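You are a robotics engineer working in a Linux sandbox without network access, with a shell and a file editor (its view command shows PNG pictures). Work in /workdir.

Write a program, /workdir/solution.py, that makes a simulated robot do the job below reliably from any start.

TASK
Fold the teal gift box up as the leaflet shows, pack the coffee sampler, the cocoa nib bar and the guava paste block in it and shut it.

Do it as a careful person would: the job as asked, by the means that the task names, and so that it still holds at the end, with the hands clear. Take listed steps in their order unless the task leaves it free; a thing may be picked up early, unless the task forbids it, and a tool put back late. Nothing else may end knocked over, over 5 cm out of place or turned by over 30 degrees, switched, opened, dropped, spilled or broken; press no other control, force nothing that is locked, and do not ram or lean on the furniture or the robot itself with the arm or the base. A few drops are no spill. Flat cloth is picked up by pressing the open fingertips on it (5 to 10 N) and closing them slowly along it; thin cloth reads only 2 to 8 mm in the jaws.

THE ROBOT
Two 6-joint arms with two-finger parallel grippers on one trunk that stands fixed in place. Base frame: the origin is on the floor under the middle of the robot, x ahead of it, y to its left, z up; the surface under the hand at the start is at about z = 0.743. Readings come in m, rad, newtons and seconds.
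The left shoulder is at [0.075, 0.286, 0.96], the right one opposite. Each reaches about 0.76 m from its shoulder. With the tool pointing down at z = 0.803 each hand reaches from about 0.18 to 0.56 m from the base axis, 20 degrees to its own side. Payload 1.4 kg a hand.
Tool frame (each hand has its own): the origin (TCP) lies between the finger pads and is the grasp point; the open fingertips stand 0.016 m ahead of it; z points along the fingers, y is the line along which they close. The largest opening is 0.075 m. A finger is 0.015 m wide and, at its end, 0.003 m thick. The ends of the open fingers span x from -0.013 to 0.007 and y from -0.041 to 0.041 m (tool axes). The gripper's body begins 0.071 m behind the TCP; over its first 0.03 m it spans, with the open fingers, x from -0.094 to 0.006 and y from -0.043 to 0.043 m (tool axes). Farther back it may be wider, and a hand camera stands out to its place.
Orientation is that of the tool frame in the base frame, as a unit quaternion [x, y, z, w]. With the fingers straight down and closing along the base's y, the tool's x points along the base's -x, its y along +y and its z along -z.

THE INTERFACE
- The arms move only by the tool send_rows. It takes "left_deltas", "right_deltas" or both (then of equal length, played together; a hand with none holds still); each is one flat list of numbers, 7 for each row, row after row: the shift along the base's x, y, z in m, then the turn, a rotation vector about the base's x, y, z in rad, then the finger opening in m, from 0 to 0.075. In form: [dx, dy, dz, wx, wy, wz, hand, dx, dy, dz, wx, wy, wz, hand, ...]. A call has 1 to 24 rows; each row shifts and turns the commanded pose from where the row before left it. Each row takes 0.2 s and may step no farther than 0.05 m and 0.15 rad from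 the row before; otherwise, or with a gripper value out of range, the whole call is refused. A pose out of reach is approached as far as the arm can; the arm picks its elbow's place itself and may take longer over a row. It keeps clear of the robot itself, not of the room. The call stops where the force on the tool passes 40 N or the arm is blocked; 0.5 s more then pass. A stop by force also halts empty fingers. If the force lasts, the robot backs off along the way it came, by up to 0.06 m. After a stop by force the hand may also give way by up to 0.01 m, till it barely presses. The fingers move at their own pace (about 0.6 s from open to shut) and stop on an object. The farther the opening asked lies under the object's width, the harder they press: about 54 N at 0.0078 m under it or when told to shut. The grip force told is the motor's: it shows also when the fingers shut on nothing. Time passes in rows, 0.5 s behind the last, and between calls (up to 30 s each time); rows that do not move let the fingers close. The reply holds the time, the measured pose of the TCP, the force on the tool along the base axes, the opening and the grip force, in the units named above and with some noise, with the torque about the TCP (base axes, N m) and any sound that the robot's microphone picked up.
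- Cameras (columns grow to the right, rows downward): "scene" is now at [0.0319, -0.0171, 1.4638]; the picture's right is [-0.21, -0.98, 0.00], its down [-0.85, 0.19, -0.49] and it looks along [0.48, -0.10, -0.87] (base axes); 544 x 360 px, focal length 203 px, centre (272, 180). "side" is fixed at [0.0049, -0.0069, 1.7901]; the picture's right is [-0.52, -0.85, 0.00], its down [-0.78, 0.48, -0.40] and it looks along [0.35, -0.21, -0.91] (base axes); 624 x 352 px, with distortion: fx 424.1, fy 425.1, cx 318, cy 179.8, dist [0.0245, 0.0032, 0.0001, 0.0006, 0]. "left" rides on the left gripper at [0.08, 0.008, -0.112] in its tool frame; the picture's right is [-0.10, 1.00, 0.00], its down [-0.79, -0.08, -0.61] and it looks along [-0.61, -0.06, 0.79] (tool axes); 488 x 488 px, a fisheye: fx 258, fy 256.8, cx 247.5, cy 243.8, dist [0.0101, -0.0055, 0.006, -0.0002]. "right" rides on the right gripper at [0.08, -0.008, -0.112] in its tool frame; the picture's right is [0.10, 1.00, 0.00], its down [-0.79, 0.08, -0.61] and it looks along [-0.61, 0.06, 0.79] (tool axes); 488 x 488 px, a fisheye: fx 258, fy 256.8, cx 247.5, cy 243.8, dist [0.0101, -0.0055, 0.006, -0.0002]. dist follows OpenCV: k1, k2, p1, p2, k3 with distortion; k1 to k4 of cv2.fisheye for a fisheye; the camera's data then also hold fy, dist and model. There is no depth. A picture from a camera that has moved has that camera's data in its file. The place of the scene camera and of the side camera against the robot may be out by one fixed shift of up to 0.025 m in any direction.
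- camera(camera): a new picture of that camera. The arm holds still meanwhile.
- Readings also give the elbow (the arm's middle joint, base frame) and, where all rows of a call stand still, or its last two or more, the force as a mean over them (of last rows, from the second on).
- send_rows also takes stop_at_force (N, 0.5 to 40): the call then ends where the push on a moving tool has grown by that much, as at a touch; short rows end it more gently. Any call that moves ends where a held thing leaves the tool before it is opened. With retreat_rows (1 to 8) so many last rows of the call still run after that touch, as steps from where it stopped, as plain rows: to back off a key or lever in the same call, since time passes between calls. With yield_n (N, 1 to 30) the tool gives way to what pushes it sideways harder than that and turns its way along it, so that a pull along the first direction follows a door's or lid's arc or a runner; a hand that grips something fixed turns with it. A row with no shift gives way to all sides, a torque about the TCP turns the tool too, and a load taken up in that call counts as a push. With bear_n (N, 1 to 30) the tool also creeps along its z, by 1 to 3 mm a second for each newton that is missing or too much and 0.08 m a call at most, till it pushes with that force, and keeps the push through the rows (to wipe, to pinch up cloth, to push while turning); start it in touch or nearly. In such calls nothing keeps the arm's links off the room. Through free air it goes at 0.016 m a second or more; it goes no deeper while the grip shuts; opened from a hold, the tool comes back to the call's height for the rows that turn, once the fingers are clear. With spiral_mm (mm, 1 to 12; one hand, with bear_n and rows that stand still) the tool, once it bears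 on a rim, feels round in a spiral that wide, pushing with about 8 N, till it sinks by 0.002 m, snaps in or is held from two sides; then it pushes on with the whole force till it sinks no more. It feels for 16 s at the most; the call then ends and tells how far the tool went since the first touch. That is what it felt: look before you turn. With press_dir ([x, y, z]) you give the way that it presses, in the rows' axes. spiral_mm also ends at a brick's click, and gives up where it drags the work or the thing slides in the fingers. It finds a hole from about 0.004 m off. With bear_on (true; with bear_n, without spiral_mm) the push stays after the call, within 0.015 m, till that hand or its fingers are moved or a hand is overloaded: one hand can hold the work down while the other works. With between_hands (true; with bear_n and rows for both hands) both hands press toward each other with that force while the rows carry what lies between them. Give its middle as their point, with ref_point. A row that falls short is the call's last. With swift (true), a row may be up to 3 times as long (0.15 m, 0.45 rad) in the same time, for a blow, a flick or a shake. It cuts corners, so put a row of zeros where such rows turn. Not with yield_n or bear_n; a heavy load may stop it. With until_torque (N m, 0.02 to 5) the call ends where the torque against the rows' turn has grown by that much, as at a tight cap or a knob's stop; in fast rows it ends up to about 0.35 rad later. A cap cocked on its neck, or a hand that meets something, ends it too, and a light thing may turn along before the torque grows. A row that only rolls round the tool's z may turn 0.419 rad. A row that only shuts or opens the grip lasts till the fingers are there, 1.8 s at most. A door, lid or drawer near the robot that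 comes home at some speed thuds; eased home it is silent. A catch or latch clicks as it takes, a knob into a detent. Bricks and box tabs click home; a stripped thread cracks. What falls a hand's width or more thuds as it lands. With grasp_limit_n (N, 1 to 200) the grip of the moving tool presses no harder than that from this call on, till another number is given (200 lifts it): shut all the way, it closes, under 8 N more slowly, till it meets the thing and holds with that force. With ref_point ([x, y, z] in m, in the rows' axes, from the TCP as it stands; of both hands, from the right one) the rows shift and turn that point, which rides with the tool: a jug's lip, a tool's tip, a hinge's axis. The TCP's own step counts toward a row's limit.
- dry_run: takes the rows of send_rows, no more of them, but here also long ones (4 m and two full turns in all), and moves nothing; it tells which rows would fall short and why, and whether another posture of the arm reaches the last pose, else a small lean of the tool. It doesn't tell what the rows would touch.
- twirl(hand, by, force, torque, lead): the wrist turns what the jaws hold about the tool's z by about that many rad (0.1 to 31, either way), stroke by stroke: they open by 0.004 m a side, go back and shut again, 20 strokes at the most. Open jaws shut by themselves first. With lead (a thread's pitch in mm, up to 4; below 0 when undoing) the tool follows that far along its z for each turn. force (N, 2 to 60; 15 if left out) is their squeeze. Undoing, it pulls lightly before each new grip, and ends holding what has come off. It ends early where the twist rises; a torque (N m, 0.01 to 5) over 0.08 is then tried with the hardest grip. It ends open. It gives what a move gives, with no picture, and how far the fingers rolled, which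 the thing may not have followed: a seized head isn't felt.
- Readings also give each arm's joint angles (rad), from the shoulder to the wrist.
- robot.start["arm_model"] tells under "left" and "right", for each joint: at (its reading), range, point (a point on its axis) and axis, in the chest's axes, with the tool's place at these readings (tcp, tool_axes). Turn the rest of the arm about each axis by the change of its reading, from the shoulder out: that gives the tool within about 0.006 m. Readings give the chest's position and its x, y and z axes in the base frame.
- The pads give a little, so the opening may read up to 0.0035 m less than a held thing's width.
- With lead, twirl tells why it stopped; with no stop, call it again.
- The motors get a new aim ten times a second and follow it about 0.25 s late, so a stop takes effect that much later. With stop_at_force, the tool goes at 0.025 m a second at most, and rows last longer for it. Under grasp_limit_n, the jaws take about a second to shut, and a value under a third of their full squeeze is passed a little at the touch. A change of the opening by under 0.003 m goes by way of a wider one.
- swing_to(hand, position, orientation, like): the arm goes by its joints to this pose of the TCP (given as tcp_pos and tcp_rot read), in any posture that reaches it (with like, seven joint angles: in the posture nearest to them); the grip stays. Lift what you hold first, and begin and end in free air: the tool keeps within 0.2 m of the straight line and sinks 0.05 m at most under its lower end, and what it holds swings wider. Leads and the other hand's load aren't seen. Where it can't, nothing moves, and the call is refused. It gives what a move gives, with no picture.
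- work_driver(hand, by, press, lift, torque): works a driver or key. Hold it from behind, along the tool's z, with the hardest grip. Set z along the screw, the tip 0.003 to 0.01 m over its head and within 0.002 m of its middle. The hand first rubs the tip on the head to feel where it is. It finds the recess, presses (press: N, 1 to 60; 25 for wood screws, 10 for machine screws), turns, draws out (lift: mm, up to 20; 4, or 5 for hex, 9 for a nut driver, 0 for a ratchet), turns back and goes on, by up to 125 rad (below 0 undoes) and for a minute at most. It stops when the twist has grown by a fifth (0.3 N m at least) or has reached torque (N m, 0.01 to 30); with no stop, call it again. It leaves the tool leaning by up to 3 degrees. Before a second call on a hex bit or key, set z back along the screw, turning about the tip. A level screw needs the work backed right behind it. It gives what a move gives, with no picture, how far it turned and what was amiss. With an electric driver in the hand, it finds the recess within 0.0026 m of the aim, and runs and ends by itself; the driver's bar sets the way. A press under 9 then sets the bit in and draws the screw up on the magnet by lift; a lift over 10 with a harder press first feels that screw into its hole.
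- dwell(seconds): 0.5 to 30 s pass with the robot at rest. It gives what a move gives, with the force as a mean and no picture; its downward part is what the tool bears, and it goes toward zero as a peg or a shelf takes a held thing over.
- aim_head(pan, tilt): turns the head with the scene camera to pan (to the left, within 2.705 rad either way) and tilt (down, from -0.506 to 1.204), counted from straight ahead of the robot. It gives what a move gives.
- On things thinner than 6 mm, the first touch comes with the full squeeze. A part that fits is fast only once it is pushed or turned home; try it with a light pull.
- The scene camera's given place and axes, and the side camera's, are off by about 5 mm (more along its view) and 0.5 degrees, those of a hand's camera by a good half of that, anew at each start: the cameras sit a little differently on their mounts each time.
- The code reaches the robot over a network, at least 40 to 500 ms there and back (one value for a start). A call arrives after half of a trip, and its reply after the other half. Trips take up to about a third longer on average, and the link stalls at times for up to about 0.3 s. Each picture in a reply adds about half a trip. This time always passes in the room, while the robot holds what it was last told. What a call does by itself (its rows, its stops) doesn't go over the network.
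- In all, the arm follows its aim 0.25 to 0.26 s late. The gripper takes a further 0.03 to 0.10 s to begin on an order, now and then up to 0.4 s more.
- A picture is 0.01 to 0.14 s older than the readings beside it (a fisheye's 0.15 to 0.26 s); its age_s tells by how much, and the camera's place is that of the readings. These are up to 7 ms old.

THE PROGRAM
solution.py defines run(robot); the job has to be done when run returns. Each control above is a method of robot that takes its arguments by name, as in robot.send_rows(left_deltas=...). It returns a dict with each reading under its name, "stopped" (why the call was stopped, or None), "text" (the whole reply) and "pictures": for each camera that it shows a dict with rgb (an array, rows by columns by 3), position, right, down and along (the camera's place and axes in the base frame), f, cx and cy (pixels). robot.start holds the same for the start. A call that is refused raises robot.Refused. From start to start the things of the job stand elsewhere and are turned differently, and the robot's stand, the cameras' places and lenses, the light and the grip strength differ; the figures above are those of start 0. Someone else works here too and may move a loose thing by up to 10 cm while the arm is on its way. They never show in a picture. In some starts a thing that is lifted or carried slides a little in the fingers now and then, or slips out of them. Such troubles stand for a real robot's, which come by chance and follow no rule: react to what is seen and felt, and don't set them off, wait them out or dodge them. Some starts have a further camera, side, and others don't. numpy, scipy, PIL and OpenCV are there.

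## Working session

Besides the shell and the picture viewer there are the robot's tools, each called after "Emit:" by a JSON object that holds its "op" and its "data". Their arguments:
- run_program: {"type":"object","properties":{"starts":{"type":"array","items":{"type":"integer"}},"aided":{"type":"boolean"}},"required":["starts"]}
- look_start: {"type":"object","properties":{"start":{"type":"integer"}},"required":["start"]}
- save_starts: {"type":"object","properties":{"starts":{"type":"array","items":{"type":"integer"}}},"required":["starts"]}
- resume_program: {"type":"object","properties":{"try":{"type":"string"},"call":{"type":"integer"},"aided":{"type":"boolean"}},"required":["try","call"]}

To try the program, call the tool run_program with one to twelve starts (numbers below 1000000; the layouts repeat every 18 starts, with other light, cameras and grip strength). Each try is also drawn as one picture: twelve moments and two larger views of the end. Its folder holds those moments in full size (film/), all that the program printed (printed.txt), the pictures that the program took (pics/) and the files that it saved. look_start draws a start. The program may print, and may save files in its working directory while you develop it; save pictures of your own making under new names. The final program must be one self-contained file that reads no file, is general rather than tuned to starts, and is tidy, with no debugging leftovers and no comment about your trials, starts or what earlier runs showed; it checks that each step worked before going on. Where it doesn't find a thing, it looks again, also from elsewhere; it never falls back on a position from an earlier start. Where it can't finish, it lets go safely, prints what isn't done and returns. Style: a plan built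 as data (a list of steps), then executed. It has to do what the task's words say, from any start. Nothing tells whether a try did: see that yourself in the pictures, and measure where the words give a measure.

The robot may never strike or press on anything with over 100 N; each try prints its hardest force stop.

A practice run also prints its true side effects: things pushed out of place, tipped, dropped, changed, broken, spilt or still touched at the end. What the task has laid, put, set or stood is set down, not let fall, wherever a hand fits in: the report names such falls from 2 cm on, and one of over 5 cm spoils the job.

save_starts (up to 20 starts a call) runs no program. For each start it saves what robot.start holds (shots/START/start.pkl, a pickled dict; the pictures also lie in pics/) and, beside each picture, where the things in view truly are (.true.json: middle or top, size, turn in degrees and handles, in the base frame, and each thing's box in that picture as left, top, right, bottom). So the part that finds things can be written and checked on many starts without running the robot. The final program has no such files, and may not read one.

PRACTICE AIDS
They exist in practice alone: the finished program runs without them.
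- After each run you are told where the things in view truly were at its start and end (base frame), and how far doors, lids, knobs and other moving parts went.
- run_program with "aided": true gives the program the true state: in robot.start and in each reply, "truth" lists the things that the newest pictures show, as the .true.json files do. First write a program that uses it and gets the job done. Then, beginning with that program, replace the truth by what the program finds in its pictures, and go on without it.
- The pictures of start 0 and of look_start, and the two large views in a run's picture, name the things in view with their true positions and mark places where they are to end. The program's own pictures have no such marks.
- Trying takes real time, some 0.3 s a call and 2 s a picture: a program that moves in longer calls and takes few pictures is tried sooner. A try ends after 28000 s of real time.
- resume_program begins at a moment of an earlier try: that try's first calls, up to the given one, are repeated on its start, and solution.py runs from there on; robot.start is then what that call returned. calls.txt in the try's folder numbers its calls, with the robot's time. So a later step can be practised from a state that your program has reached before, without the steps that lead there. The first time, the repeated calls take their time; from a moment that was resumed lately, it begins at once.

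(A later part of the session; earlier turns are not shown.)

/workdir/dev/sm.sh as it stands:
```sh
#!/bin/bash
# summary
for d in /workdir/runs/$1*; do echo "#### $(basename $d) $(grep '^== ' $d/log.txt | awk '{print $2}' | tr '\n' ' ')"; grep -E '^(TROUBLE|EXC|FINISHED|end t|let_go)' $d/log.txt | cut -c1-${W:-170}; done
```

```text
truly, at the end (base frame, m): teal gift box middle [0.399, 0.0, 0.744], turned -87.0 degrees; coffee sampler middle [0.525, 0.371, 0.753], turned -91.0 degrees; teal gift box inside top [0.403, 0.0, 0.746], turned -87.0 degrees; cocoa nib bar middle [0.395, 0.325, 0.751], turned -76.0 degrees; guava paste block middle [0.369, -0.383, 0.751], turned -93.0 degrees; teal gift box left inner wall middle [0.39, 0.173, 0.815], turned to 15.0 degrees (shut 90.0, open 0.0); teal gift box left wall top middle [0.391, 0.152, 0.787], turned to 1.0 degrees (shut 90.0, open 0.0); teal gift box left lid wing middle [0.476, 0.116, 0.868], turned to 0.8 degrees (shut 90.0, open 0.0); teal gift box right inner wall middle [0.406, -0.129, 0.817], turned to 59.8 degrees (shut 90.0, open 0.0); teal gift box right wall top middle [0.407, -0.149, 0.79], turned to 30.6 degrees (shut 90.0, open 0.0); teal gift box left outer wall middle [0.392, 0.124, 0.765], turned to 38.4 degrees (shut 90.0, open 0.0); teal gift box right lid wing middle [0.488, -0.106, 0.868], turned to 0.3 degrees (shut 90.0, open 0.0); teal gift box right outer wall middle [0.406, -0.123, 0.766], turned to 40.3 degrees (shut 90.0, open 0.0); teal gift box left back ear middle [0.434, 0.098, 0.78], turned to 87.3 degrees (shut 90.0, open 0.0); teal gift box left front ear middle [0.358, 0.091, 0.777], turned to 93.9 degrees (shut 90.0, open 0.0); teal gift box right front ear middle [0.368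, -0.097, 0.777], turned to 89.6 degrees (shut 90.0, open 0.0)
truly, parts that move: teal gift box right back ear turns from 90 (shut) to 0 (open) degrees: 0 at the start, -2.9 to 146.3 on the way, 81.3 at the end; teal gift box right outer wall turns from 90 (shut) to 0 (open) degrees: 0 at the start, -2.1 to 90.7 on the way, 40.3 at the end; teal gift box back wall turns from 90 (shut) to 0 (open) degrees: -0 at the start, -0 to 85.6 on the way, 82 at the end; teal gift box right wall top turns from 90 (shut) to 0 (open) degrees: 0 at the start, -0.4 to 76.5 on the way, 30.6 at the end; teal gift box right inner wall turns from 90 (shut) to 0 (open) degrees: 0 at the start, -0.1 to 122.3 on the way, 59.8 at the end; teal gift box right front ear turns from 90 (shut) to 0 (open) degrees: -0 at the start, -20.1 to 172 on the way, 89.6 at the end; teal gift box left inner wall turns from 90 (shut) to 0 (open) degrees: 0 at the start, -0.2 to 25.5 on the way, 15 at the end; teal gift box right lid wing turns from 90 (shut) to 0 (open) degrees: 0 at the start, -1.5 to 1.3 on the way, 0.3 at the end

start 65: the program ran to its end; ended at 1555 s after 659 calls; force stops 0; side effects: none; picture: runs/074_start65/film.png
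truly, at the start (base frame, m): teal gift box middle [0.263, -0.136, 0.744], turned -122.0 degrees; coffee sampler middle [0.22, 0.16, 0.753], turned -90.0 degrees; teal gift box inside top [0.267, -0.138, 0.746], turned -122.0 degrees; cocoa nib bar middle [0.485, 0.256, 0.751], turned -20.0 degrees; guava paste block middle [0.38, -0.412, 0.751], turned 143.0 degrees; teal gift box back wall middle [0.344, -0.186, 0.744], turned to -0.0 degrees (shut 90.0, open 0.0); teal gift box right back ear middle [0.278, -0.289, 0.744], turned to 0.0 degrees (shut 90.0, open 0.0); teal gift box right lid wing middle [0.365, -0.329, 0.744], turned to 0.0 degrees (shut 90.0, open 0.0); teal gift box lid middle [0.422, -0.234, 0.744], turned to -0.0 degrees (shut 90.0, open 0.0); teal gift box right outer wall middle [0.195, -0.248, 0.744], turned to 0.0 degrees (shut 90.0, open 0.0); teal gift box left front ear middle [0.249, 0.016, 0.744], turned to -0.0 degrees (shut 90.0, open 0.0); teal gift box right wall top middle [0.176, -0.279, 0.744], turned to 0.0 degrees (shut 90.0, open 0.0); teal gift box left wall top middle [0.351, 0.006, 0.744], turned to 0.0 degrees (shut 90.0, open 0.0); teal gift box left inner wall middle [0.369, 0.036, 0.744], turned to 0.0 degrees (shut 90.0, open 0.0); teal gift box left outer wall middle [0.332, -0.025, 0.744], turned to 0.0 degrees (shut 90.0, open 0.0); teal gift box right inner wall middle [0.158, -0.309, 0.744], turned to 0.0 degrees (shut 90.0, open 0.0)
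truly, at the end (base frame, m): teal gift box middle [0.404, 0.015, 0.744], turned -81.0 degrees; coffee sampler middle [0.362, 0.378, 0.753], turned -89.0 degrees; teal gift box inside top [0.408, 0.016, 0.746], turned -81.0 degrees; cocoa nib bar middle [0.479, 0.376, 0.751], turned -90.0 degrees; guava paste block middle [0.384, -0.444, 0.751], turned 91.0 degrees; teal gift box left inner wall middle [0.376, 0.187, 0.814], turned to 15.2 degrees (shut 90.0, open 0.0); teal gift box left lid wing middle [0.469, 0.138, 0.868], turned to 0.4 degrees (shut 90.0, open 0.0); teal gift box left wall top middle [0.38, 0.165, 0.787], turned to 0.8 degrees (shut 90.0, open 0.0); teal gift box right wall top middle [0.428, -0.132, 0.79], turned to 35.7 degrees (shut 90.0, open 0.0); teal gift box right inner wall middle [0.424, -0.107, 0.813], turned to 66.1 degrees (shut 90.0, open 0.0); teal gift box left outer wall middle [0.384, 0.137, 0.765], turned to 37.8 degrees (shut 90.0, open 0.0); teal gift box left back ear middle [0.428, 0.115, 0.78], turned to 89.0 degrees (shut 90.0, open 0.0); teal gift box right outer wall middle [0.424, -0.107, 0.766], turned to 40.5 degrees (shut 90.0, open 0.0); teal gift box left front ear middle [0.353, 0.1, 0.777], turned to 94.8 degrees (shut 90.0, open 0.0); teal gift box right lid wing middle [0.506, -0.081, 0.868], turned to -0.4 degrees (shut 90.0, open 0.0); teal gift box right front ear middle [0.384, -0.085, 0.778], turned to 89.7 degrees (shut 90.0, open 0.0)
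truly, parts that move: teal gift box back wall turns from 90 (shut) to 0 (open) degrees: -0 at the start, -0 to 83.4 on the way, 81.8 at the end; teal gift box right back ear turns from 90 (shut) to 0 (open) degrees: 0 at the start, -2.5 to 150.8 on the way, 84.2 at the end; teal gift box right lid wing turns from 90 (shut) to 0 (open) degrees: 0 at the start, -8.9 to 1.5 on the way, -0.4 at the end; teal gift box lid turns from 90 (shut) to 0 (open) degrees: -0 at the start, -2.8 to 5.8 on the way, -0.8 at the end; teal gift box right outer wall turns from 90 (shut) to 0 (open) degrees: 0 at the start, -2.9 to 90.6 on the way, 40.5 at the end; teal gift box left front ear turns from 90 (shut) to 0 (open) degrees: -0 at the start, -17.5 to 170.3 on the way, 94.8 at the end; teal gift box right wall top turns from 90 (shut) to 0 (open) degrees: 0 at the start, -0.6 to 70 on the way, 35.7 at the end; teal gift box left wall top turns from 90 (shut) to 0 (open) degrees: 0 at the start, -0.7 to 7.1 on the way, 0.8 at the end

start 66: the program ran to its end; ended at 1344 s after 706 calls; force stops 0; side effects: none; picture: runs/074_start66/film.png
truly, at the start (base frame, m): teal gift box middle [0.356, 0.123, 0.744], turned -124.0 degrees; coffee sampler middle [0.235, 0.32, 0.753], turned 31.0 degrees; teal gift box inside top [0.359, 0.121, 0.746], turned -124.0 degrees; cocoa nib bar middle [0.405, 0.344, 0.751], turned -47.0 degrees; guava paste block middle [0.434, -0.264, 0.751], turned 62.0 degrees; teal gift box right wall top middle [0.263, -0.015, 0.744], turned to 0.0 degrees (shut 90.0, open 0.0); teal gift box right outer wall middle [0.283, 0.014, 0.744], turned to 0.0 degrees (shut 90.0, open 0.0); teal gift box right inner wall middle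 [0.244, -0.045, 0.744], turned to 0.0 degrees (shut 90.0, open 0.0); teal gift box right back ear middle [0.365, -0.03, 0.744], turned to 0.0 degrees (shut 90.0, open 0.0); teal gift box right front ear middle [0.211, 0.073, 0.744], turned to -0.0 degrees (shut 90.0, open 0.0); teal gift box left front ear middle [0.347, 0.277, 0.744], turned to -0.0 degrees (shut 90.0, open 0.0); teal gift box front wall middle [0.278, 0.175, 0.744], turned to 0.0 degrees (shut 90.0, open 0.0); teal gift box back wall middle [0.434, 0.071, 0.744], turned to -0.0 degrees (shut 90.0, open 0.0); teal gift box right lid wing middle [0.45, -0.073, 0.744], turned to 0.0 degrees (shut 90.0, open 0.0); teal gift box left outer wall middle [0.429, 0.232, 0.744], turned to 0.0 degrees (shut 90.0, open 0.0); teal gift box left wall top middle [0.448, 0.262, 0.744], turned to 0.0 degrees (shut 90.0, open 0.0)
truly, at the end (base frame, m): teal gift box middle [0.413, 0.0, 0.744], turned -91.0 degrees; coffee sampler middle [0.383, 0.479, 0.753], turned 90.0 degrees; teal gift box inside top [0.417, 0.0, 0.746], turned -91.0 degrees; cocoa nib bar middle [0.47, 0.412, 0.751], turned -88.0 degrees; guava paste block middle [0.41, -0.375, 0.751], turned 90.0 degrees; teal gift box left inner wall middle [0.416, 0.174, 0.815], turned to 17.8 degrees (shut 90.0, open 0.0); teal gift box right inner wall middle [0.411, -0.132, 0.819], turned to 60.5 degrees (shut 90.0, open 0.0); teal gift box left wall top middle [0.416, 0.153, 0.786], turned to 0.8 degrees (shut 90.0, open 0.0); teal gift box right wall top middle [0.411, -0.149, 0.79], turned to 25.3 degrees (shut 90.0, open 0.0); teal gift box right lid wing middle [0.498, -0.112, 0.868], turned to -0.5 degrees (shut 90.0, open 0.0); teal gift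 box left lid wing middle [0.5, 0.11, 0.868], turned to 0.8 degrees (shut 90.0, open 0.0); teal gift box left outer wall middle [0.415, 0.125, 0.764], turned to 37.3 degrees (shut 90.0, open 0.0); teal gift box right outer wall middle [0.412, -0.123, 0.766], turned to 40.2 degrees (shut 90.0, open 0.0); teal gift box left front ear middle [0.379, 0.097, 0.778], turned to 87.4 degrees (shut 90.0, open 0.0); teal gift box right front ear middle [0.376, -0.094, 0.778], turned to 89.8 degrees (shut 90.0, open 0.0); teal gift box left back ear middle [0.455, 0.097, 0.78], turned to 84.6 degrees (shut 90.0, open 0.0)
truly, parts that move: teal gift box right wall top turns from 90 (shut) to 0 (open) degrees: 0 at the start, -0.5 to 76.4 on the way, 25.3 at the end; teal gift box right outer wall turns from 90 (shut) to 0 (open) degrees: 0 at the start, -5.8 to 90.9 on the way, 40.2 at the end; teal gift box right inner wall turns from 90 (shut) to 0 (open) degrees: 0 at the start, 0 to 123.8 on the way, 60.5 at the end; teal gift box right back ear turns from 90 (shut) to 0 (open) degrees: 0 at the start, -6.8 to 154.7 on the way, 86.4 at the end; teal gift box right front ear turns from 90 (shut) to 0 (open) degrees: -0 at the start, -17.5 to 172 on the way, 89.8 at the end; teal gift box left front ear turns from 90 (shut) to 0 (open) degrees: -0 at the start, -17.5 to 171.9 on the way, 87.4 at the end; teal gift box front wall turns from 90 (shut) to 0 (open) degrees: 0 at the start, 0 to 144.1 on the way, 85.8 at the end; teal gift box back wall turns from 90 (shut) to 0 (open) degrees: -0 at the start, -0.1 to 86 on the way, 81.6 at the end

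start 68: the program ran to its end; ended at 306 s after 227 calls; force stops 0; side effects: none; picture: runs/074_start68/film.png
truly, at the start (base frame, m): teal gift box middle [0.488, 0.061, 0.744], turned 73.0 degrees; coffee sampler middle [0.232, 0.424, 0.753], turned 39.0 degrees; teal gift box inside top [0.484, 0.063, 0.746], turned 73.0 degrees; cocoa nib bar middle [0.242, 0.301, 0.751], turned 61.0 degrees; guava paste block middle [0.39, -0.302, 0.751], turned -29.0 degrees; teal gift box left lid wing middle [0.277, 0.009, 0.744], turned to 0.0 degrees (shut 90.0, open 0.0); teal gift box left back ear middle [0.364, -0.029, 0.744], turned to 0.0 degrees (shut 90.0, open 0.0); teal gift box right lid wing middle [0.341, 0.222, 0.744], turned to 0.0 degrees (shut 90.0, open 0.0); teal gift box right back ear middle [0.434, 0.205, 0.744], turned to 0.0 degrees (shut 90.0, open 0.0); teal gift box lid middle [0.309, 0.115, 0.744], turned to -0.0 degrees (shut 90.0, open 0.0); teal gift box tuck flap middle [0.224, 0.141, 0.744], turned to -0.0 degrees (shut 90.0, open 0.0); teal gift box back wall middle [0.398, 0.089, 0.744], turned to -0.0 degrees (shut 90.0, open 0.0); teal gift box left wall top middle [0.44, -0.098, 0.744], turned to 0.0 degrees (shut 90.0, open 0.0); teal gift box left outer wall middle [0.45, -0.064, 0.744], turned to 0.0 degrees (shut 90.0, open 0.0); teal gift box left inner wall middle [0.43, -0.132, 0.744], turned to 0.0 degrees (shut 90.0, open 0.0); teal gift box right outer wall middle [0.526, 0.187, 0.744], turned to 0.0 degrees (shut 90.0, open 0.0)
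truly, at the end (base frame, m): teal gift box middle [0.324, -0.004, 0.744], turned -85.0 degrees; coffee sampler middle [0.391, 0.443, 0.753], turned 95.0 degrees; teal gift box inside top [0.328, -0.004, 0.746], turned -85.0 degrees; cocoa nib bar middle [0.502, 0.409, 0.751], turned 91.0 degrees; guava paste block middle [0.416, -0.382, 0.751], turned -89.0 degrees; teal gift box left inner wall middle [0.306, 0.197, 0.745], turned to -0.0 degrees (shut 90.0, open 0.0); teal gift box right inner wall middle [0.341, -0.205, 0.745], turned to 0.0 degrees (shut 90.0, open 0.0); teal gift box left wall top middle [0.309, 0.162, 0.745], turned to 0.1 degrees (shut 90.0, open 0.0); teal gift box right wall top middle [0.338, -0.17, 0.745], turned to 0.1 degrees (shut 90.0, open 0.0); teal gift box left outer wall middle [0.312, 0.126, 0.745], turned to 0.0 degrees (shut 90.0, open 0.0); teal gift box right outer wall middle [0.335, -0.135, 0.745], turned to 0.0 degrees (shut 90.0, open 0.0); teal gift box right front ear middle [0.242, -0.134, 0.745], turned to 0.5 degrees (shut 90.0, open 0.0); teal gift box left back ear middle [0.405, 0.126, 0.745], turned to 0.8 degrees (shut 90.0, open 0.0); teal gift box left front ear middle [0.22, 0.11, 0.745], turned to 0.4 degrees (shut 90.0, open 0.0); teal gift box right back ear middle [0.427, -0.118, 0.745], turned to 0.3 degrees (shut 90.0, open 0.0); teal gift box left lid wing middle [0.5, 0.123, 0.745], turned to 0.7 degrees (shut 90.0, open 0.0)
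truly, parts that move: teal gift box left lid wing turns from 90 (shut) to 0 (open) degrees: 0 at the start, 0 to 0.7 on the way, 0.7 at the end; teal gift box left back ear turns from 90 (shut) to 0 (open) degrees: 0 at the start, 0 to 0.8 on the way, 0.8 at the end; teal gift box right lid wing turns from 90 (shut) to 0 (open) degrees: 0 at the start, 0 to 0.2 on the way, 0.2 at the end; teal gift box right back ear turns from 90 (shut) to 0 (open) degrees: 0 at the start, 0 to 0.3 on the way, 0.3 at the end; teal gift box lid turns from 90 (shut) to 0 (open) degrees: -0 at the start, -0 to -0 on the way, -0 at the end; teal gift box tuck flap turns from 90 (shut) to 0 (open) degrees: -0 at the start, -0 to -0 on the way, 0 at the end; teal gift box back wall turns from 90 (shut) to 0 (open) degrees: -0 at the start, -0 to -0 on the way, 0 at the end; teal gift box left wall top turns from 90 (shut) to 0 (open) degrees: 0 at the start, 0 to 0.4 on the way, 0.1 at the end

start 69: the program ran to its end; ended at 1721 s after 860 calls; force stops 0; side effects: none; picture: runs/074_start69/film.png
truly, at the start (base frame, m): teal gift box middle [0.304, -0.134, 0.744], turned -95.0 degrees; coffee sampler middle [0.54, 0.139, 0.753], turned 22.0 degrees; teal gift box inside top [0.308, -0.134, 0.746], turned -95.0 degrees; cocoa nib bar middle [0.482, 0.284, 0.751], turned 160.0 degrees; guava paste block middle [0.285, -0.43, 0.751], turned -169.0 degrees; teal gift box right back ear middle [0.386, -0.264, 0.744], turned to 0.0 degrees (shut 90.0, open 0.0); teal gift box back wall middle [0.398, -0.142, 0.744], turned to -0.0 degrees (shut 90.0, open 0.0); teal gift box right outer wall middle [0.293, -0.265, 0.744], turned to 0.0 degrees (shut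 90.0, open 0.0); teal gift box right wall top middle [0.29, -0.3, 0.744], turned to 0.0 degrees (shut 90.0, open 0.0); teal gift box right inner wall middle [0.287, -0.336, 0.744], turned to 0.0 degrees (shut 90.0, open 0.0); teal gift box right lid wing middle [0.482, -0.26, 0.744], turned to 0.0 degrees (shut 90.0, open 0.0); teal gift box right front ear middle [0.202, -0.249, 0.744], turned to -0.0 degrees (shut 90.0, open 0.0); teal gift box front wall middle [0.211, -0.126, 0.744], turned to 0.0 degrees (shut 90.0, open 0.0); teal gift box lid middle [0.49, -0.149, 0.744], turned to -0.0 degrees (shut 90.0, open 0.0); teal gift box left back ear middle [0.406, -0.02, 0.744], turned to 0.0 degrees (shut 90.0, open 0.0); teal gift box left outer wall middle [0.315, -0.004, 0.744], turned to 0.0 degrees (shut 90.0, open 0.0)
truly, at the end (base frame, m): teal gift box middle [0.376, -0.004, 0.744], turned -93.0 degrees; coffee sampler middle [0.385, 0.043, 0.756], turned 88.0 degrees; teal gift box inside top [0.38, -0.004, 0.746], turned -93.0 degrees; cocoa nib bar middle [0.383, -0.004, 0.754], turned 83.0 degrees; guava paste block middle [0.374, -0.058, 0.754], turned -96.0 degrees; teal gift box right lid wing middle [0.411, -0.109, 0.87], turned to 48.3 degrees (shut 90.0, open 0.0); teal gift box left lid wing middle [0.429, 0.102, 0.87], turned to 25.2 degrees (shut 90.0, open 0.0); teal gift box right wall top middle [0.371, -0.099, 0.81], turned to 81.9 degrees (shut 90.0, open 0.0); teal gift box left wall top middle [0.38, 0.091, 0.81], turned to 90.0 degrees (shut 90.0, open 0.0); teal gift box right outer wall middle [0.371, -0.103, 0.777], turned to 89.6 degrees (shut 90.0, open 0.0); teal gift box left outer wall middle [0.381, 0.094, 0.777], turned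 to 89.6 degrees (shut 90.0, open 0.0); teal gift box left front ear middle [0.347, 0.092, 0.775], turned to 89.6 degrees (shut 90.0, open 0.0); teal gift box right front ear middle [0.338, -0.098, 0.775], turned to 89.6 degrees (shut 90.0, open 0.0); teal gift box right inner wall middle [0.372, -0.096, 0.778], turned to 97.4 degrees (shut 90.0, open 0.0); teal gift box right back ear middle [0.405, -0.101, 0.775], turned to 89.6 degrees (shut 90.0, open 0.0); teal gift box left inner wall middle [0.38, 0.087, 0.778], turned to 89.4 degrees (shut 90.0, open 0.0)
truly, parts that move: teal gift box right back ear turns from 90 (shut) to 0 (open) degrees: 0 at the start, -2.2 to 149.4 on the way, 89.6 at the end; teal gift box back wall turns from 90 (shut) to 0 (open) degrees: -0 at the start, -0 to 91.2 on the way, 91.2 at the end; teal gift box right outer wall turns from 90 (shut) to 0 (open) degrees: 0 at the start, -0.8 to 90.5 on the way, 89.6 at the end; teal gift box right wall top turns from 90 (shut) to 0 (open) degrees: 0 at the start, -0.5 to 95.6 on the way, 81.9 at the end; teal gift box right inner wall turns from 90 (shut) to 0 (open) degrees: 0 at the start, -0.2 to 109.5 on the way, 97.4 at the end; teal gift box right lid wing turns from 90 (shut) to 0 (open) degrees: 0 at the start, -1.4 to 86 on the way, 48.3 at the end; teal gift box right front ear turns from 90 (shut) to 0 (open) degrees: -0 at the start, -15.7 to 166.6 on the way, 89.6 at the end; teal gift box front wall turns from 90 (shut) to 0 (open) degrees: 0 at the start, 0 to 143.6 on the way, 91.2 at the end

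start 70: the program ran to its end; ended at 1518 s after 773 calls; force stops 0; side effects: none; picture: runs/074_start70/film.png
truly, at the start (base frame, m): teal gift box middle [0.42, -0.015, 0.744], turned -81.0 degrees; coffee sampler middle [0.477, 0.285, 0.753], turned -10.0 degrees; teal gift box inside top [0.424, -0.015, 0.746], turned -81.0 degrees; cocoa nib bar middle [0.613, 0.272, 0.751], turned -118.0 degrees; guava paste block middle [0.608, -0.264, 0.751], turned -167.0 degrees; teal gift box front wall middle [0.328, -0.03, 0.744], turned to 0.0 degrees (shut 90.0, open 0.0); teal gift box right front ear middle [0.348, -0.151, 0.744], turned to -0.0 degrees (shut 90.0, open 0.0); teal gift box left front ear middle [0.309, 0.091, 0.744], turned to -0.0 degrees (shut 90.0, open 0.0); teal gift box right outer wall middle [0.441, -0.144, 0.744], turned to 0.0 degrees (shut 90.0, open 0.0); teal gift box right wall top middle [0.447, -0.18, 0.744], turned to 0.0 degrees (shut 90.0, open 0.0); teal gift box left outer wall middle [0.4, 0.114, 0.744], turned to 0.0 degrees (shut 90.0, open 0.0); teal gift box right inner wall middle [0.452, -0.215, 0.744], turned to 0.0 degrees (shut 90.0, open 0.0); teal gift box left wall top middle [0.394, 0.15, 0.744], turned to 0.0 degrees (shut 90.0, open 0.0); teal gift box back wall middle [0.513, 0.0, 0.744], turned to -0.0 degrees (shut 90.0, open 0.0); teal gift box right back ear middle [0.531, -0.121, 0.744], turned to 0.0 degrees (shut 90.0, open 0.0); teal gift box left inner wall middle [0.388, 0.184, 0.744], turned to 0.0 degrees (shut 90.0, open 0.0)
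truly, at the end (base frame, m): teal gift box middle [0.388, 0.005, 0.744], turned -95.0 degrees; coffee sampler middle [0.4, 0.054, 0.756], turned -93.0 degrees; teal gift box inside top [0.392, 0.004, 0.746], turned -95.0 degrees; cocoa nib bar middle [0.362, 0.0, 0.784], turned -89.0 degrees; guava paste block middle [0.608, -0.264, 0.751], turned -167.0 degrees; teal gift box right lid wing middle [0.454, -0.112, 0.87], turned to -0.0 degrees (shut 90.0, open 0.0); teal gift box left lid wing middle [0.472, 0.11, 0.87], turned to 0.9 degrees (shut 90.0, open 0.0); teal gift box right wall top middle [0.381, -0.09, 0.81], turned to 79.8 degrees (shut 90.0, open 0.0); teal gift box left wall top middle [0.396, 0.1, 0.809], turned to 91.1 degrees (shut 90.0, open 0.0); teal gift box right outer wall middle [0.38, -0.093, 0.777], turned to 89.7 degrees (shut 90.0, open 0.0); teal gift box right inner wall middle [0.381, -0.086, 0.779], turned to 99.5 degrees (shut 90.0, open 0.0); teal gift box left front ear middle [0.363, 0.102, 0.775], turned to 89.6 degrees (shut 90.0, open 0.0); teal gift box right back ear middle [0.418, -0.093, 0.778], turned to 89.5 degrees (shut 90.0, open 0.0); teal gift box left outer wall middle [0.396, 0.103, 0.777], turned to 89.6 degrees (shut 90.0, open 0.0); teal gift box left inner wall middle [0.396, 0.096, 0.777], turned to 88.3 degrees (shut 90.0, open 0.0); teal gift box left back ear middle [0.433, 0.097, 0.778], turned to 89.5 degrees (shut 90.0, open 0.0)
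truly, parts that move: teal gift box front wall turns from 90 (shut) to 0 (open) degrees: 0 at the start, 0 to 147.2 on the way, 90.9 at the end; teal gift box right front ear turns from 90 (shut) to 0 (open) degrees: -0 at the start, -25.9 to 169.2 on the way, 89.6 at the end; teal gift box left front ear turns from 90 (shut) to 0 (open) degrees: -0 at the start, -25.9 to 172 on the way, 89.6 at the end; teal gift box right outer wall turns from 90 (shut) to 0 (open) degrees: 0 at the start, -8.9 to 90.5 on the way, 89.7 at the end; teal gift box right wall top turns from 90 (shut) to 0 (open) degrees: 0 at the start, -1.4 to 81.1 on the way, 79.8 at the end; teal gift box left outer wall turns from 90 (shut) to 0 (open) degrees: 0 at the start, -0.1 to 90.7 on the way, 89.6 at the end; teal gift box right inner wall turns from 90 (shut) to 0 (open) degrees: 0 at the start, -0.3 to 112 on the way, 99.5 at the end; teal gift box left wall top turns from 90 (shut) to 0 (open) degrees: 0 at the start, -1.4 to 91.2 on the way, 91.1 at the end

start 71: the program ran to its end; ended at 1786 s after 825 calls; force stops 0; side effects: none; picture: runs/074_start71/film.png
truly, at the start (base frame, m): teal gift box middle [0.423, -0.043, 0.744], turned -76.0 degrees; coffee sampler middle [0.352, 0.271, 0.753], turned 16.0 degrees; teal gift box inside top [0.427, -0.042, 0.746], turned -76.0 degrees; cocoa nib bar middle [0.508, 0.315, 0.751], turned -70.0 degrees; guava paste block middle [0.431, -0.333, 0.751], turned 58.0 degrees; teal gift box right front ear middle [0.362, -0.184, 0.744], turned to -0.0 degrees (shut 90.0, open 0.0); teal gift box right outer wall middle [0.454, -0.17, 0.744], turned to 0.0 degrees (shut 90.0, open 0.0); teal gift box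 front wall middle [0.332, -0.066, 0.744], turned to 0.0 degrees (shut 90.0, open 0.0); teal gift box right wall top middle [0.463, -0.205, 0.744], turned to 0.0 degrees (shut 90.0, open 0.0); teal gift box right inner wall middle [0.472, -0.239, 0.744], turned to 0.0 degrees (shut 90.0, open 0.0); teal gift box left front ear middle [0.303, 0.053, 0.744], turned to -0.0 degrees (shut 90.0, open 0.0); teal gift box left inner wall middle [0.374, 0.153, 0.744], turned to 0.0 degrees (shut 90.0, open 0.0); teal gift box left wall top middle [0.382, 0.119, 0.744], turned to 0.0 degrees (shut 90.0, open 0.0); teal gift box left outer wall middle [0.391, 0.084, 0.744], turned to 0.0 degrees (shut 90.0, open 0.0); teal gift box right back ear middle [0.542, -0.139, 0.744], turned to 0.0 degrees (shut 90.0, open 0.0); teal gift box back wall middle [0.514, -0.02, 0.744], turned to -0.0 degrees (shut 90.0, open 0.0)
truly, at the end (base frame, m): teal gift box middle [0.371, 0.007, 0.744], turned -89.0 degrees; teal gift box inside top [0.375, 0.007, 0.746], turned -89.0 degrees; cocoa nib bar middle [0.378, 0.011, 0.754], turned -93.0 degrees; guava paste block middle [0.373, -0.048, 0.754], turned 88.0 degrees; teal gift box left wall top middle [0.37, 0.102, 0.81], turned to 89.8 degrees (shut 90.0, open 0.0); teal gift box right wall top middle [0.372, -0.088, 0.81], turned to 79.8 degrees (shut 90.0, open 0.0); teal gift box left outer wall middle [0.37, 0.105, 0.777], turned to 89.6 degrees (shut 90.0, open 0.0); teal gift box left lid wing middle [0.368, 0.093, 0.79], turned to 92.9 degrees (shut 90.0, open 0.0); teal gift box left front ear middle [0.336, 0.102, 0.776], turned to 89.5 degrees (shut 90.0, open 0.0); teal gift box right outer wall middle [0.372, -0.092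, 0.777], turned to 89.7 degrees (shut 90.0, open 0.0); teal gift box left inner wall middle [0.37, 0.098, 0.778], turned to 89.6 degrees (shut 90.0, open 0.0); teal gift box right front ear middle [0.338, -0.089, 0.776], turned to 89.6 degrees (shut 90.0, open 0.0); teal gift box right lid wing middle [0.37, -0.079, 0.79], turned to 93.7 degrees (shut 90.0, open 0.0); teal gift box left back ear middle [0.403, 0.102, 0.775], turned to 89.6 degrees (shut 90.0, open 0.0); teal gift box right inner wall middle [0.372, -0.085, 0.779], turned to 99.5 degrees (shut 90.0, open 0.0); teal gift box right back ear middle [0.406, -0.088, 0.775], turned to 89.6 degrees (shut 90.0, open 0.0)
truly, parts that move: teal gift box right front ear turns from 90 (shut) to 0 (open) degrees: -0 at the start, -16.5 to 172 on the way, 89.6 at the end; teal gift box right outer wall turns from 90 (shut) to 0 (open) degrees: 0 at the start, -0.4 to 90.6 on the way, 89.7 at the end; teal gift box front wall turns from 90 (shut) to 0 (open) degrees: 0 at the start, 0 to 143.8 on the way, 89 at the end; teal gift box right wall top turns from 90 (shut) to 0 (open) degrees: 0 at the start, -0.5 to 80.7 on the way, 79.8 at the end; teal gift box right inner wall turns from 90 (shut) to 0 (open) degrees: 0 at the start, -0.2 to 117.6 on the way, 99.5 at the end; teal gift box left front ear turns from 90 (shut) to 0 (open) degrees: -0 at the start, -16.5 to 170.3 on the way, 89.5 at the end; teal gift box left inner wall turns from 90 (shut) to 0 (open) degrees: 0 at the start, -0.1 to 108.9 on the way, 89.6 at the end; teal gift box left wall top turns from 90 (shut) to 0 (open) degrees: 0 at the start, -0.6 to 90.4 on the way, 89.8 at the end
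```

```bash
cd /workdir/dev; ./sm.sh 074
```

```text
#### 074_start58 0a 1a 4a 5a 6a 7a 7b 8a 8b 9a 9b 9c 9d 10a 11a 12a 13a 14a 15a 16a 17a 18a 19a 20a 21a 22a 23a 24a 25a 26a 27a 
FINISHED
end t= 1397.1
#### 074_start59 0a 1a 1b 2a 3a 4a 5a 6a 6b 7a 8a 8b 8c 8d 8e 8f 9a 9b 9c 10a 11a 12a 13a 14a 15a 16a 17a 18a 19a 20a 21a 22a 23a 23b 24a 25a 26a 27a 
TROUBLE Trouble('the hand missed the coffee sampler') ['set_aside:1037']
FINISHED
end t= 1700.6
#### 074_start60 0a 3a 3b 4a 4b 5a 6a 6b 7a 7b 8a 8b 9a 9b 9c 9d 10a 11a 12a 13a 14a 15a 16a 17a 18a 19a 20a 21a 22a 23a 24a 25a 26a 27a 
TROUBLE Trouble('the hand missed the guava paste block') ['set_aside:1037']
FINISHED
end t= 1719.8
#### 074_start61 0a 1a 2a 4a 4b 5a 6a 6b 7a 7b 8a 8b 8c 9a 9b 9c 9d 10a 11a 12a 13a 14a 15a 16a 17a 18a 19a 20a 21a 22a 23a 24a 25a 26a 27a 
FINISHED
end t= 1547.7
#### 074_start63 0a 1a 1b 3a 5a 6a 7a 8a 8b 9a 9b 9c 9d 10a 11a 12a 13a 14a 15a 16a 17a 18a 19a 20a 21a 22a 23a 24a 25a 26a 27a 
TROUBLE Trouble('the hand missed the coffee sampler') ['set_aside:1037']
FINISHED
end t= 1465.6
#### 074_start64 0a 1a 3a 3b 4a 4b 4c 4d 4e 4f 5a 6a 7a 7b 8a 8b 8c 8d 8e 9a 9b 9c 9d 10a 11a 12a 13a 14a 15a 16a 17a 18a 18b 18c 
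TROUBLE Trouble('the hand missed the guava paste block') ['set_aside:1037']
EXC Trouble('it did not work in 3 tries') ['perform:1793']
end t= 1412.0
#### 074_start65 0a 1a 2a 3a 4a 4b 5a 6a 7a 7b 8a 8b 8c 9a 9b 9c 9d 10a 11a 12a 13a 14a 15a 16a 17a 18a 18b 18c 
EXC Trouble('it did not work in 3 tries') ['perform:1793']
end t= 1554.1
#### 074_start66 0a 1a 1b 2a 3a 4a 4b 5a 6a 7a 8a 8b 9a 9b 9c 9d 10a 11a 12a 12b 13a 14a 15a 16a 17a 18a 18b 18c 
TROUBLE Trouble('the hand missed the coffee sampler') ['set_aside:1037']
EXC Trouble('it did not work in 3 tries') ['perform:1793']
end t= 1343.7
#### 074_start68 0a 1a 2a 3a 4a 4b 4c 4d 4e 4f 4g 4h 4i 4j 4k 4l 
EXC IndexError('string index out of range') ['perform:1788', 'announce:1874']
end t= 305.9
#### 074_start69 0a 1a 2a 3a 4a 4b 5a 6a 6b 7a 8a 8b 9a 9b 9c 9d 10a 11a 12a 13a 14a 15a 16a 17a 18a 19a 20a 21a 22a 23a 24a 25a 25b 25c 25d 
EXC Trouble('it did not work in 4 tries') ['perform:1793']
end t= 1720.5
#### 074_start70 0a 1a 4a 5a 6a 7a 8a 8b 8c 8d 9a 9b 9c 9d 10a 11a 12a 13a 14a 15a 16a 17a 18a 19a 20a 21a 21b 21c 21d 
TROUBLE Trouble('the cocoa nib bar is out of sight or reach') ['pack:1066']
TROUBLE Trouble('the cocoa nib bar is out of sight or reach') ['pack:1066']
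TROUBLE Trouble('the cocoa nib bar is out of sight or reach') ['pack:1066']
EXC Trouble('it did not work in 4 tries') ['perform:1793']
end t= 1517.2
#### 074_start71 0a 1a 2a 3a 4a 4b 5a 6a 6b 7a 7b 8a 8b 8c 9a 9b 9c 9d 10a 11a 12a 13a 14a 15a 16a 17a 18a 19a 20a 21a 22a 23a 24a 25a 26a 27a 
FINISHED
end t= 1785.7
```

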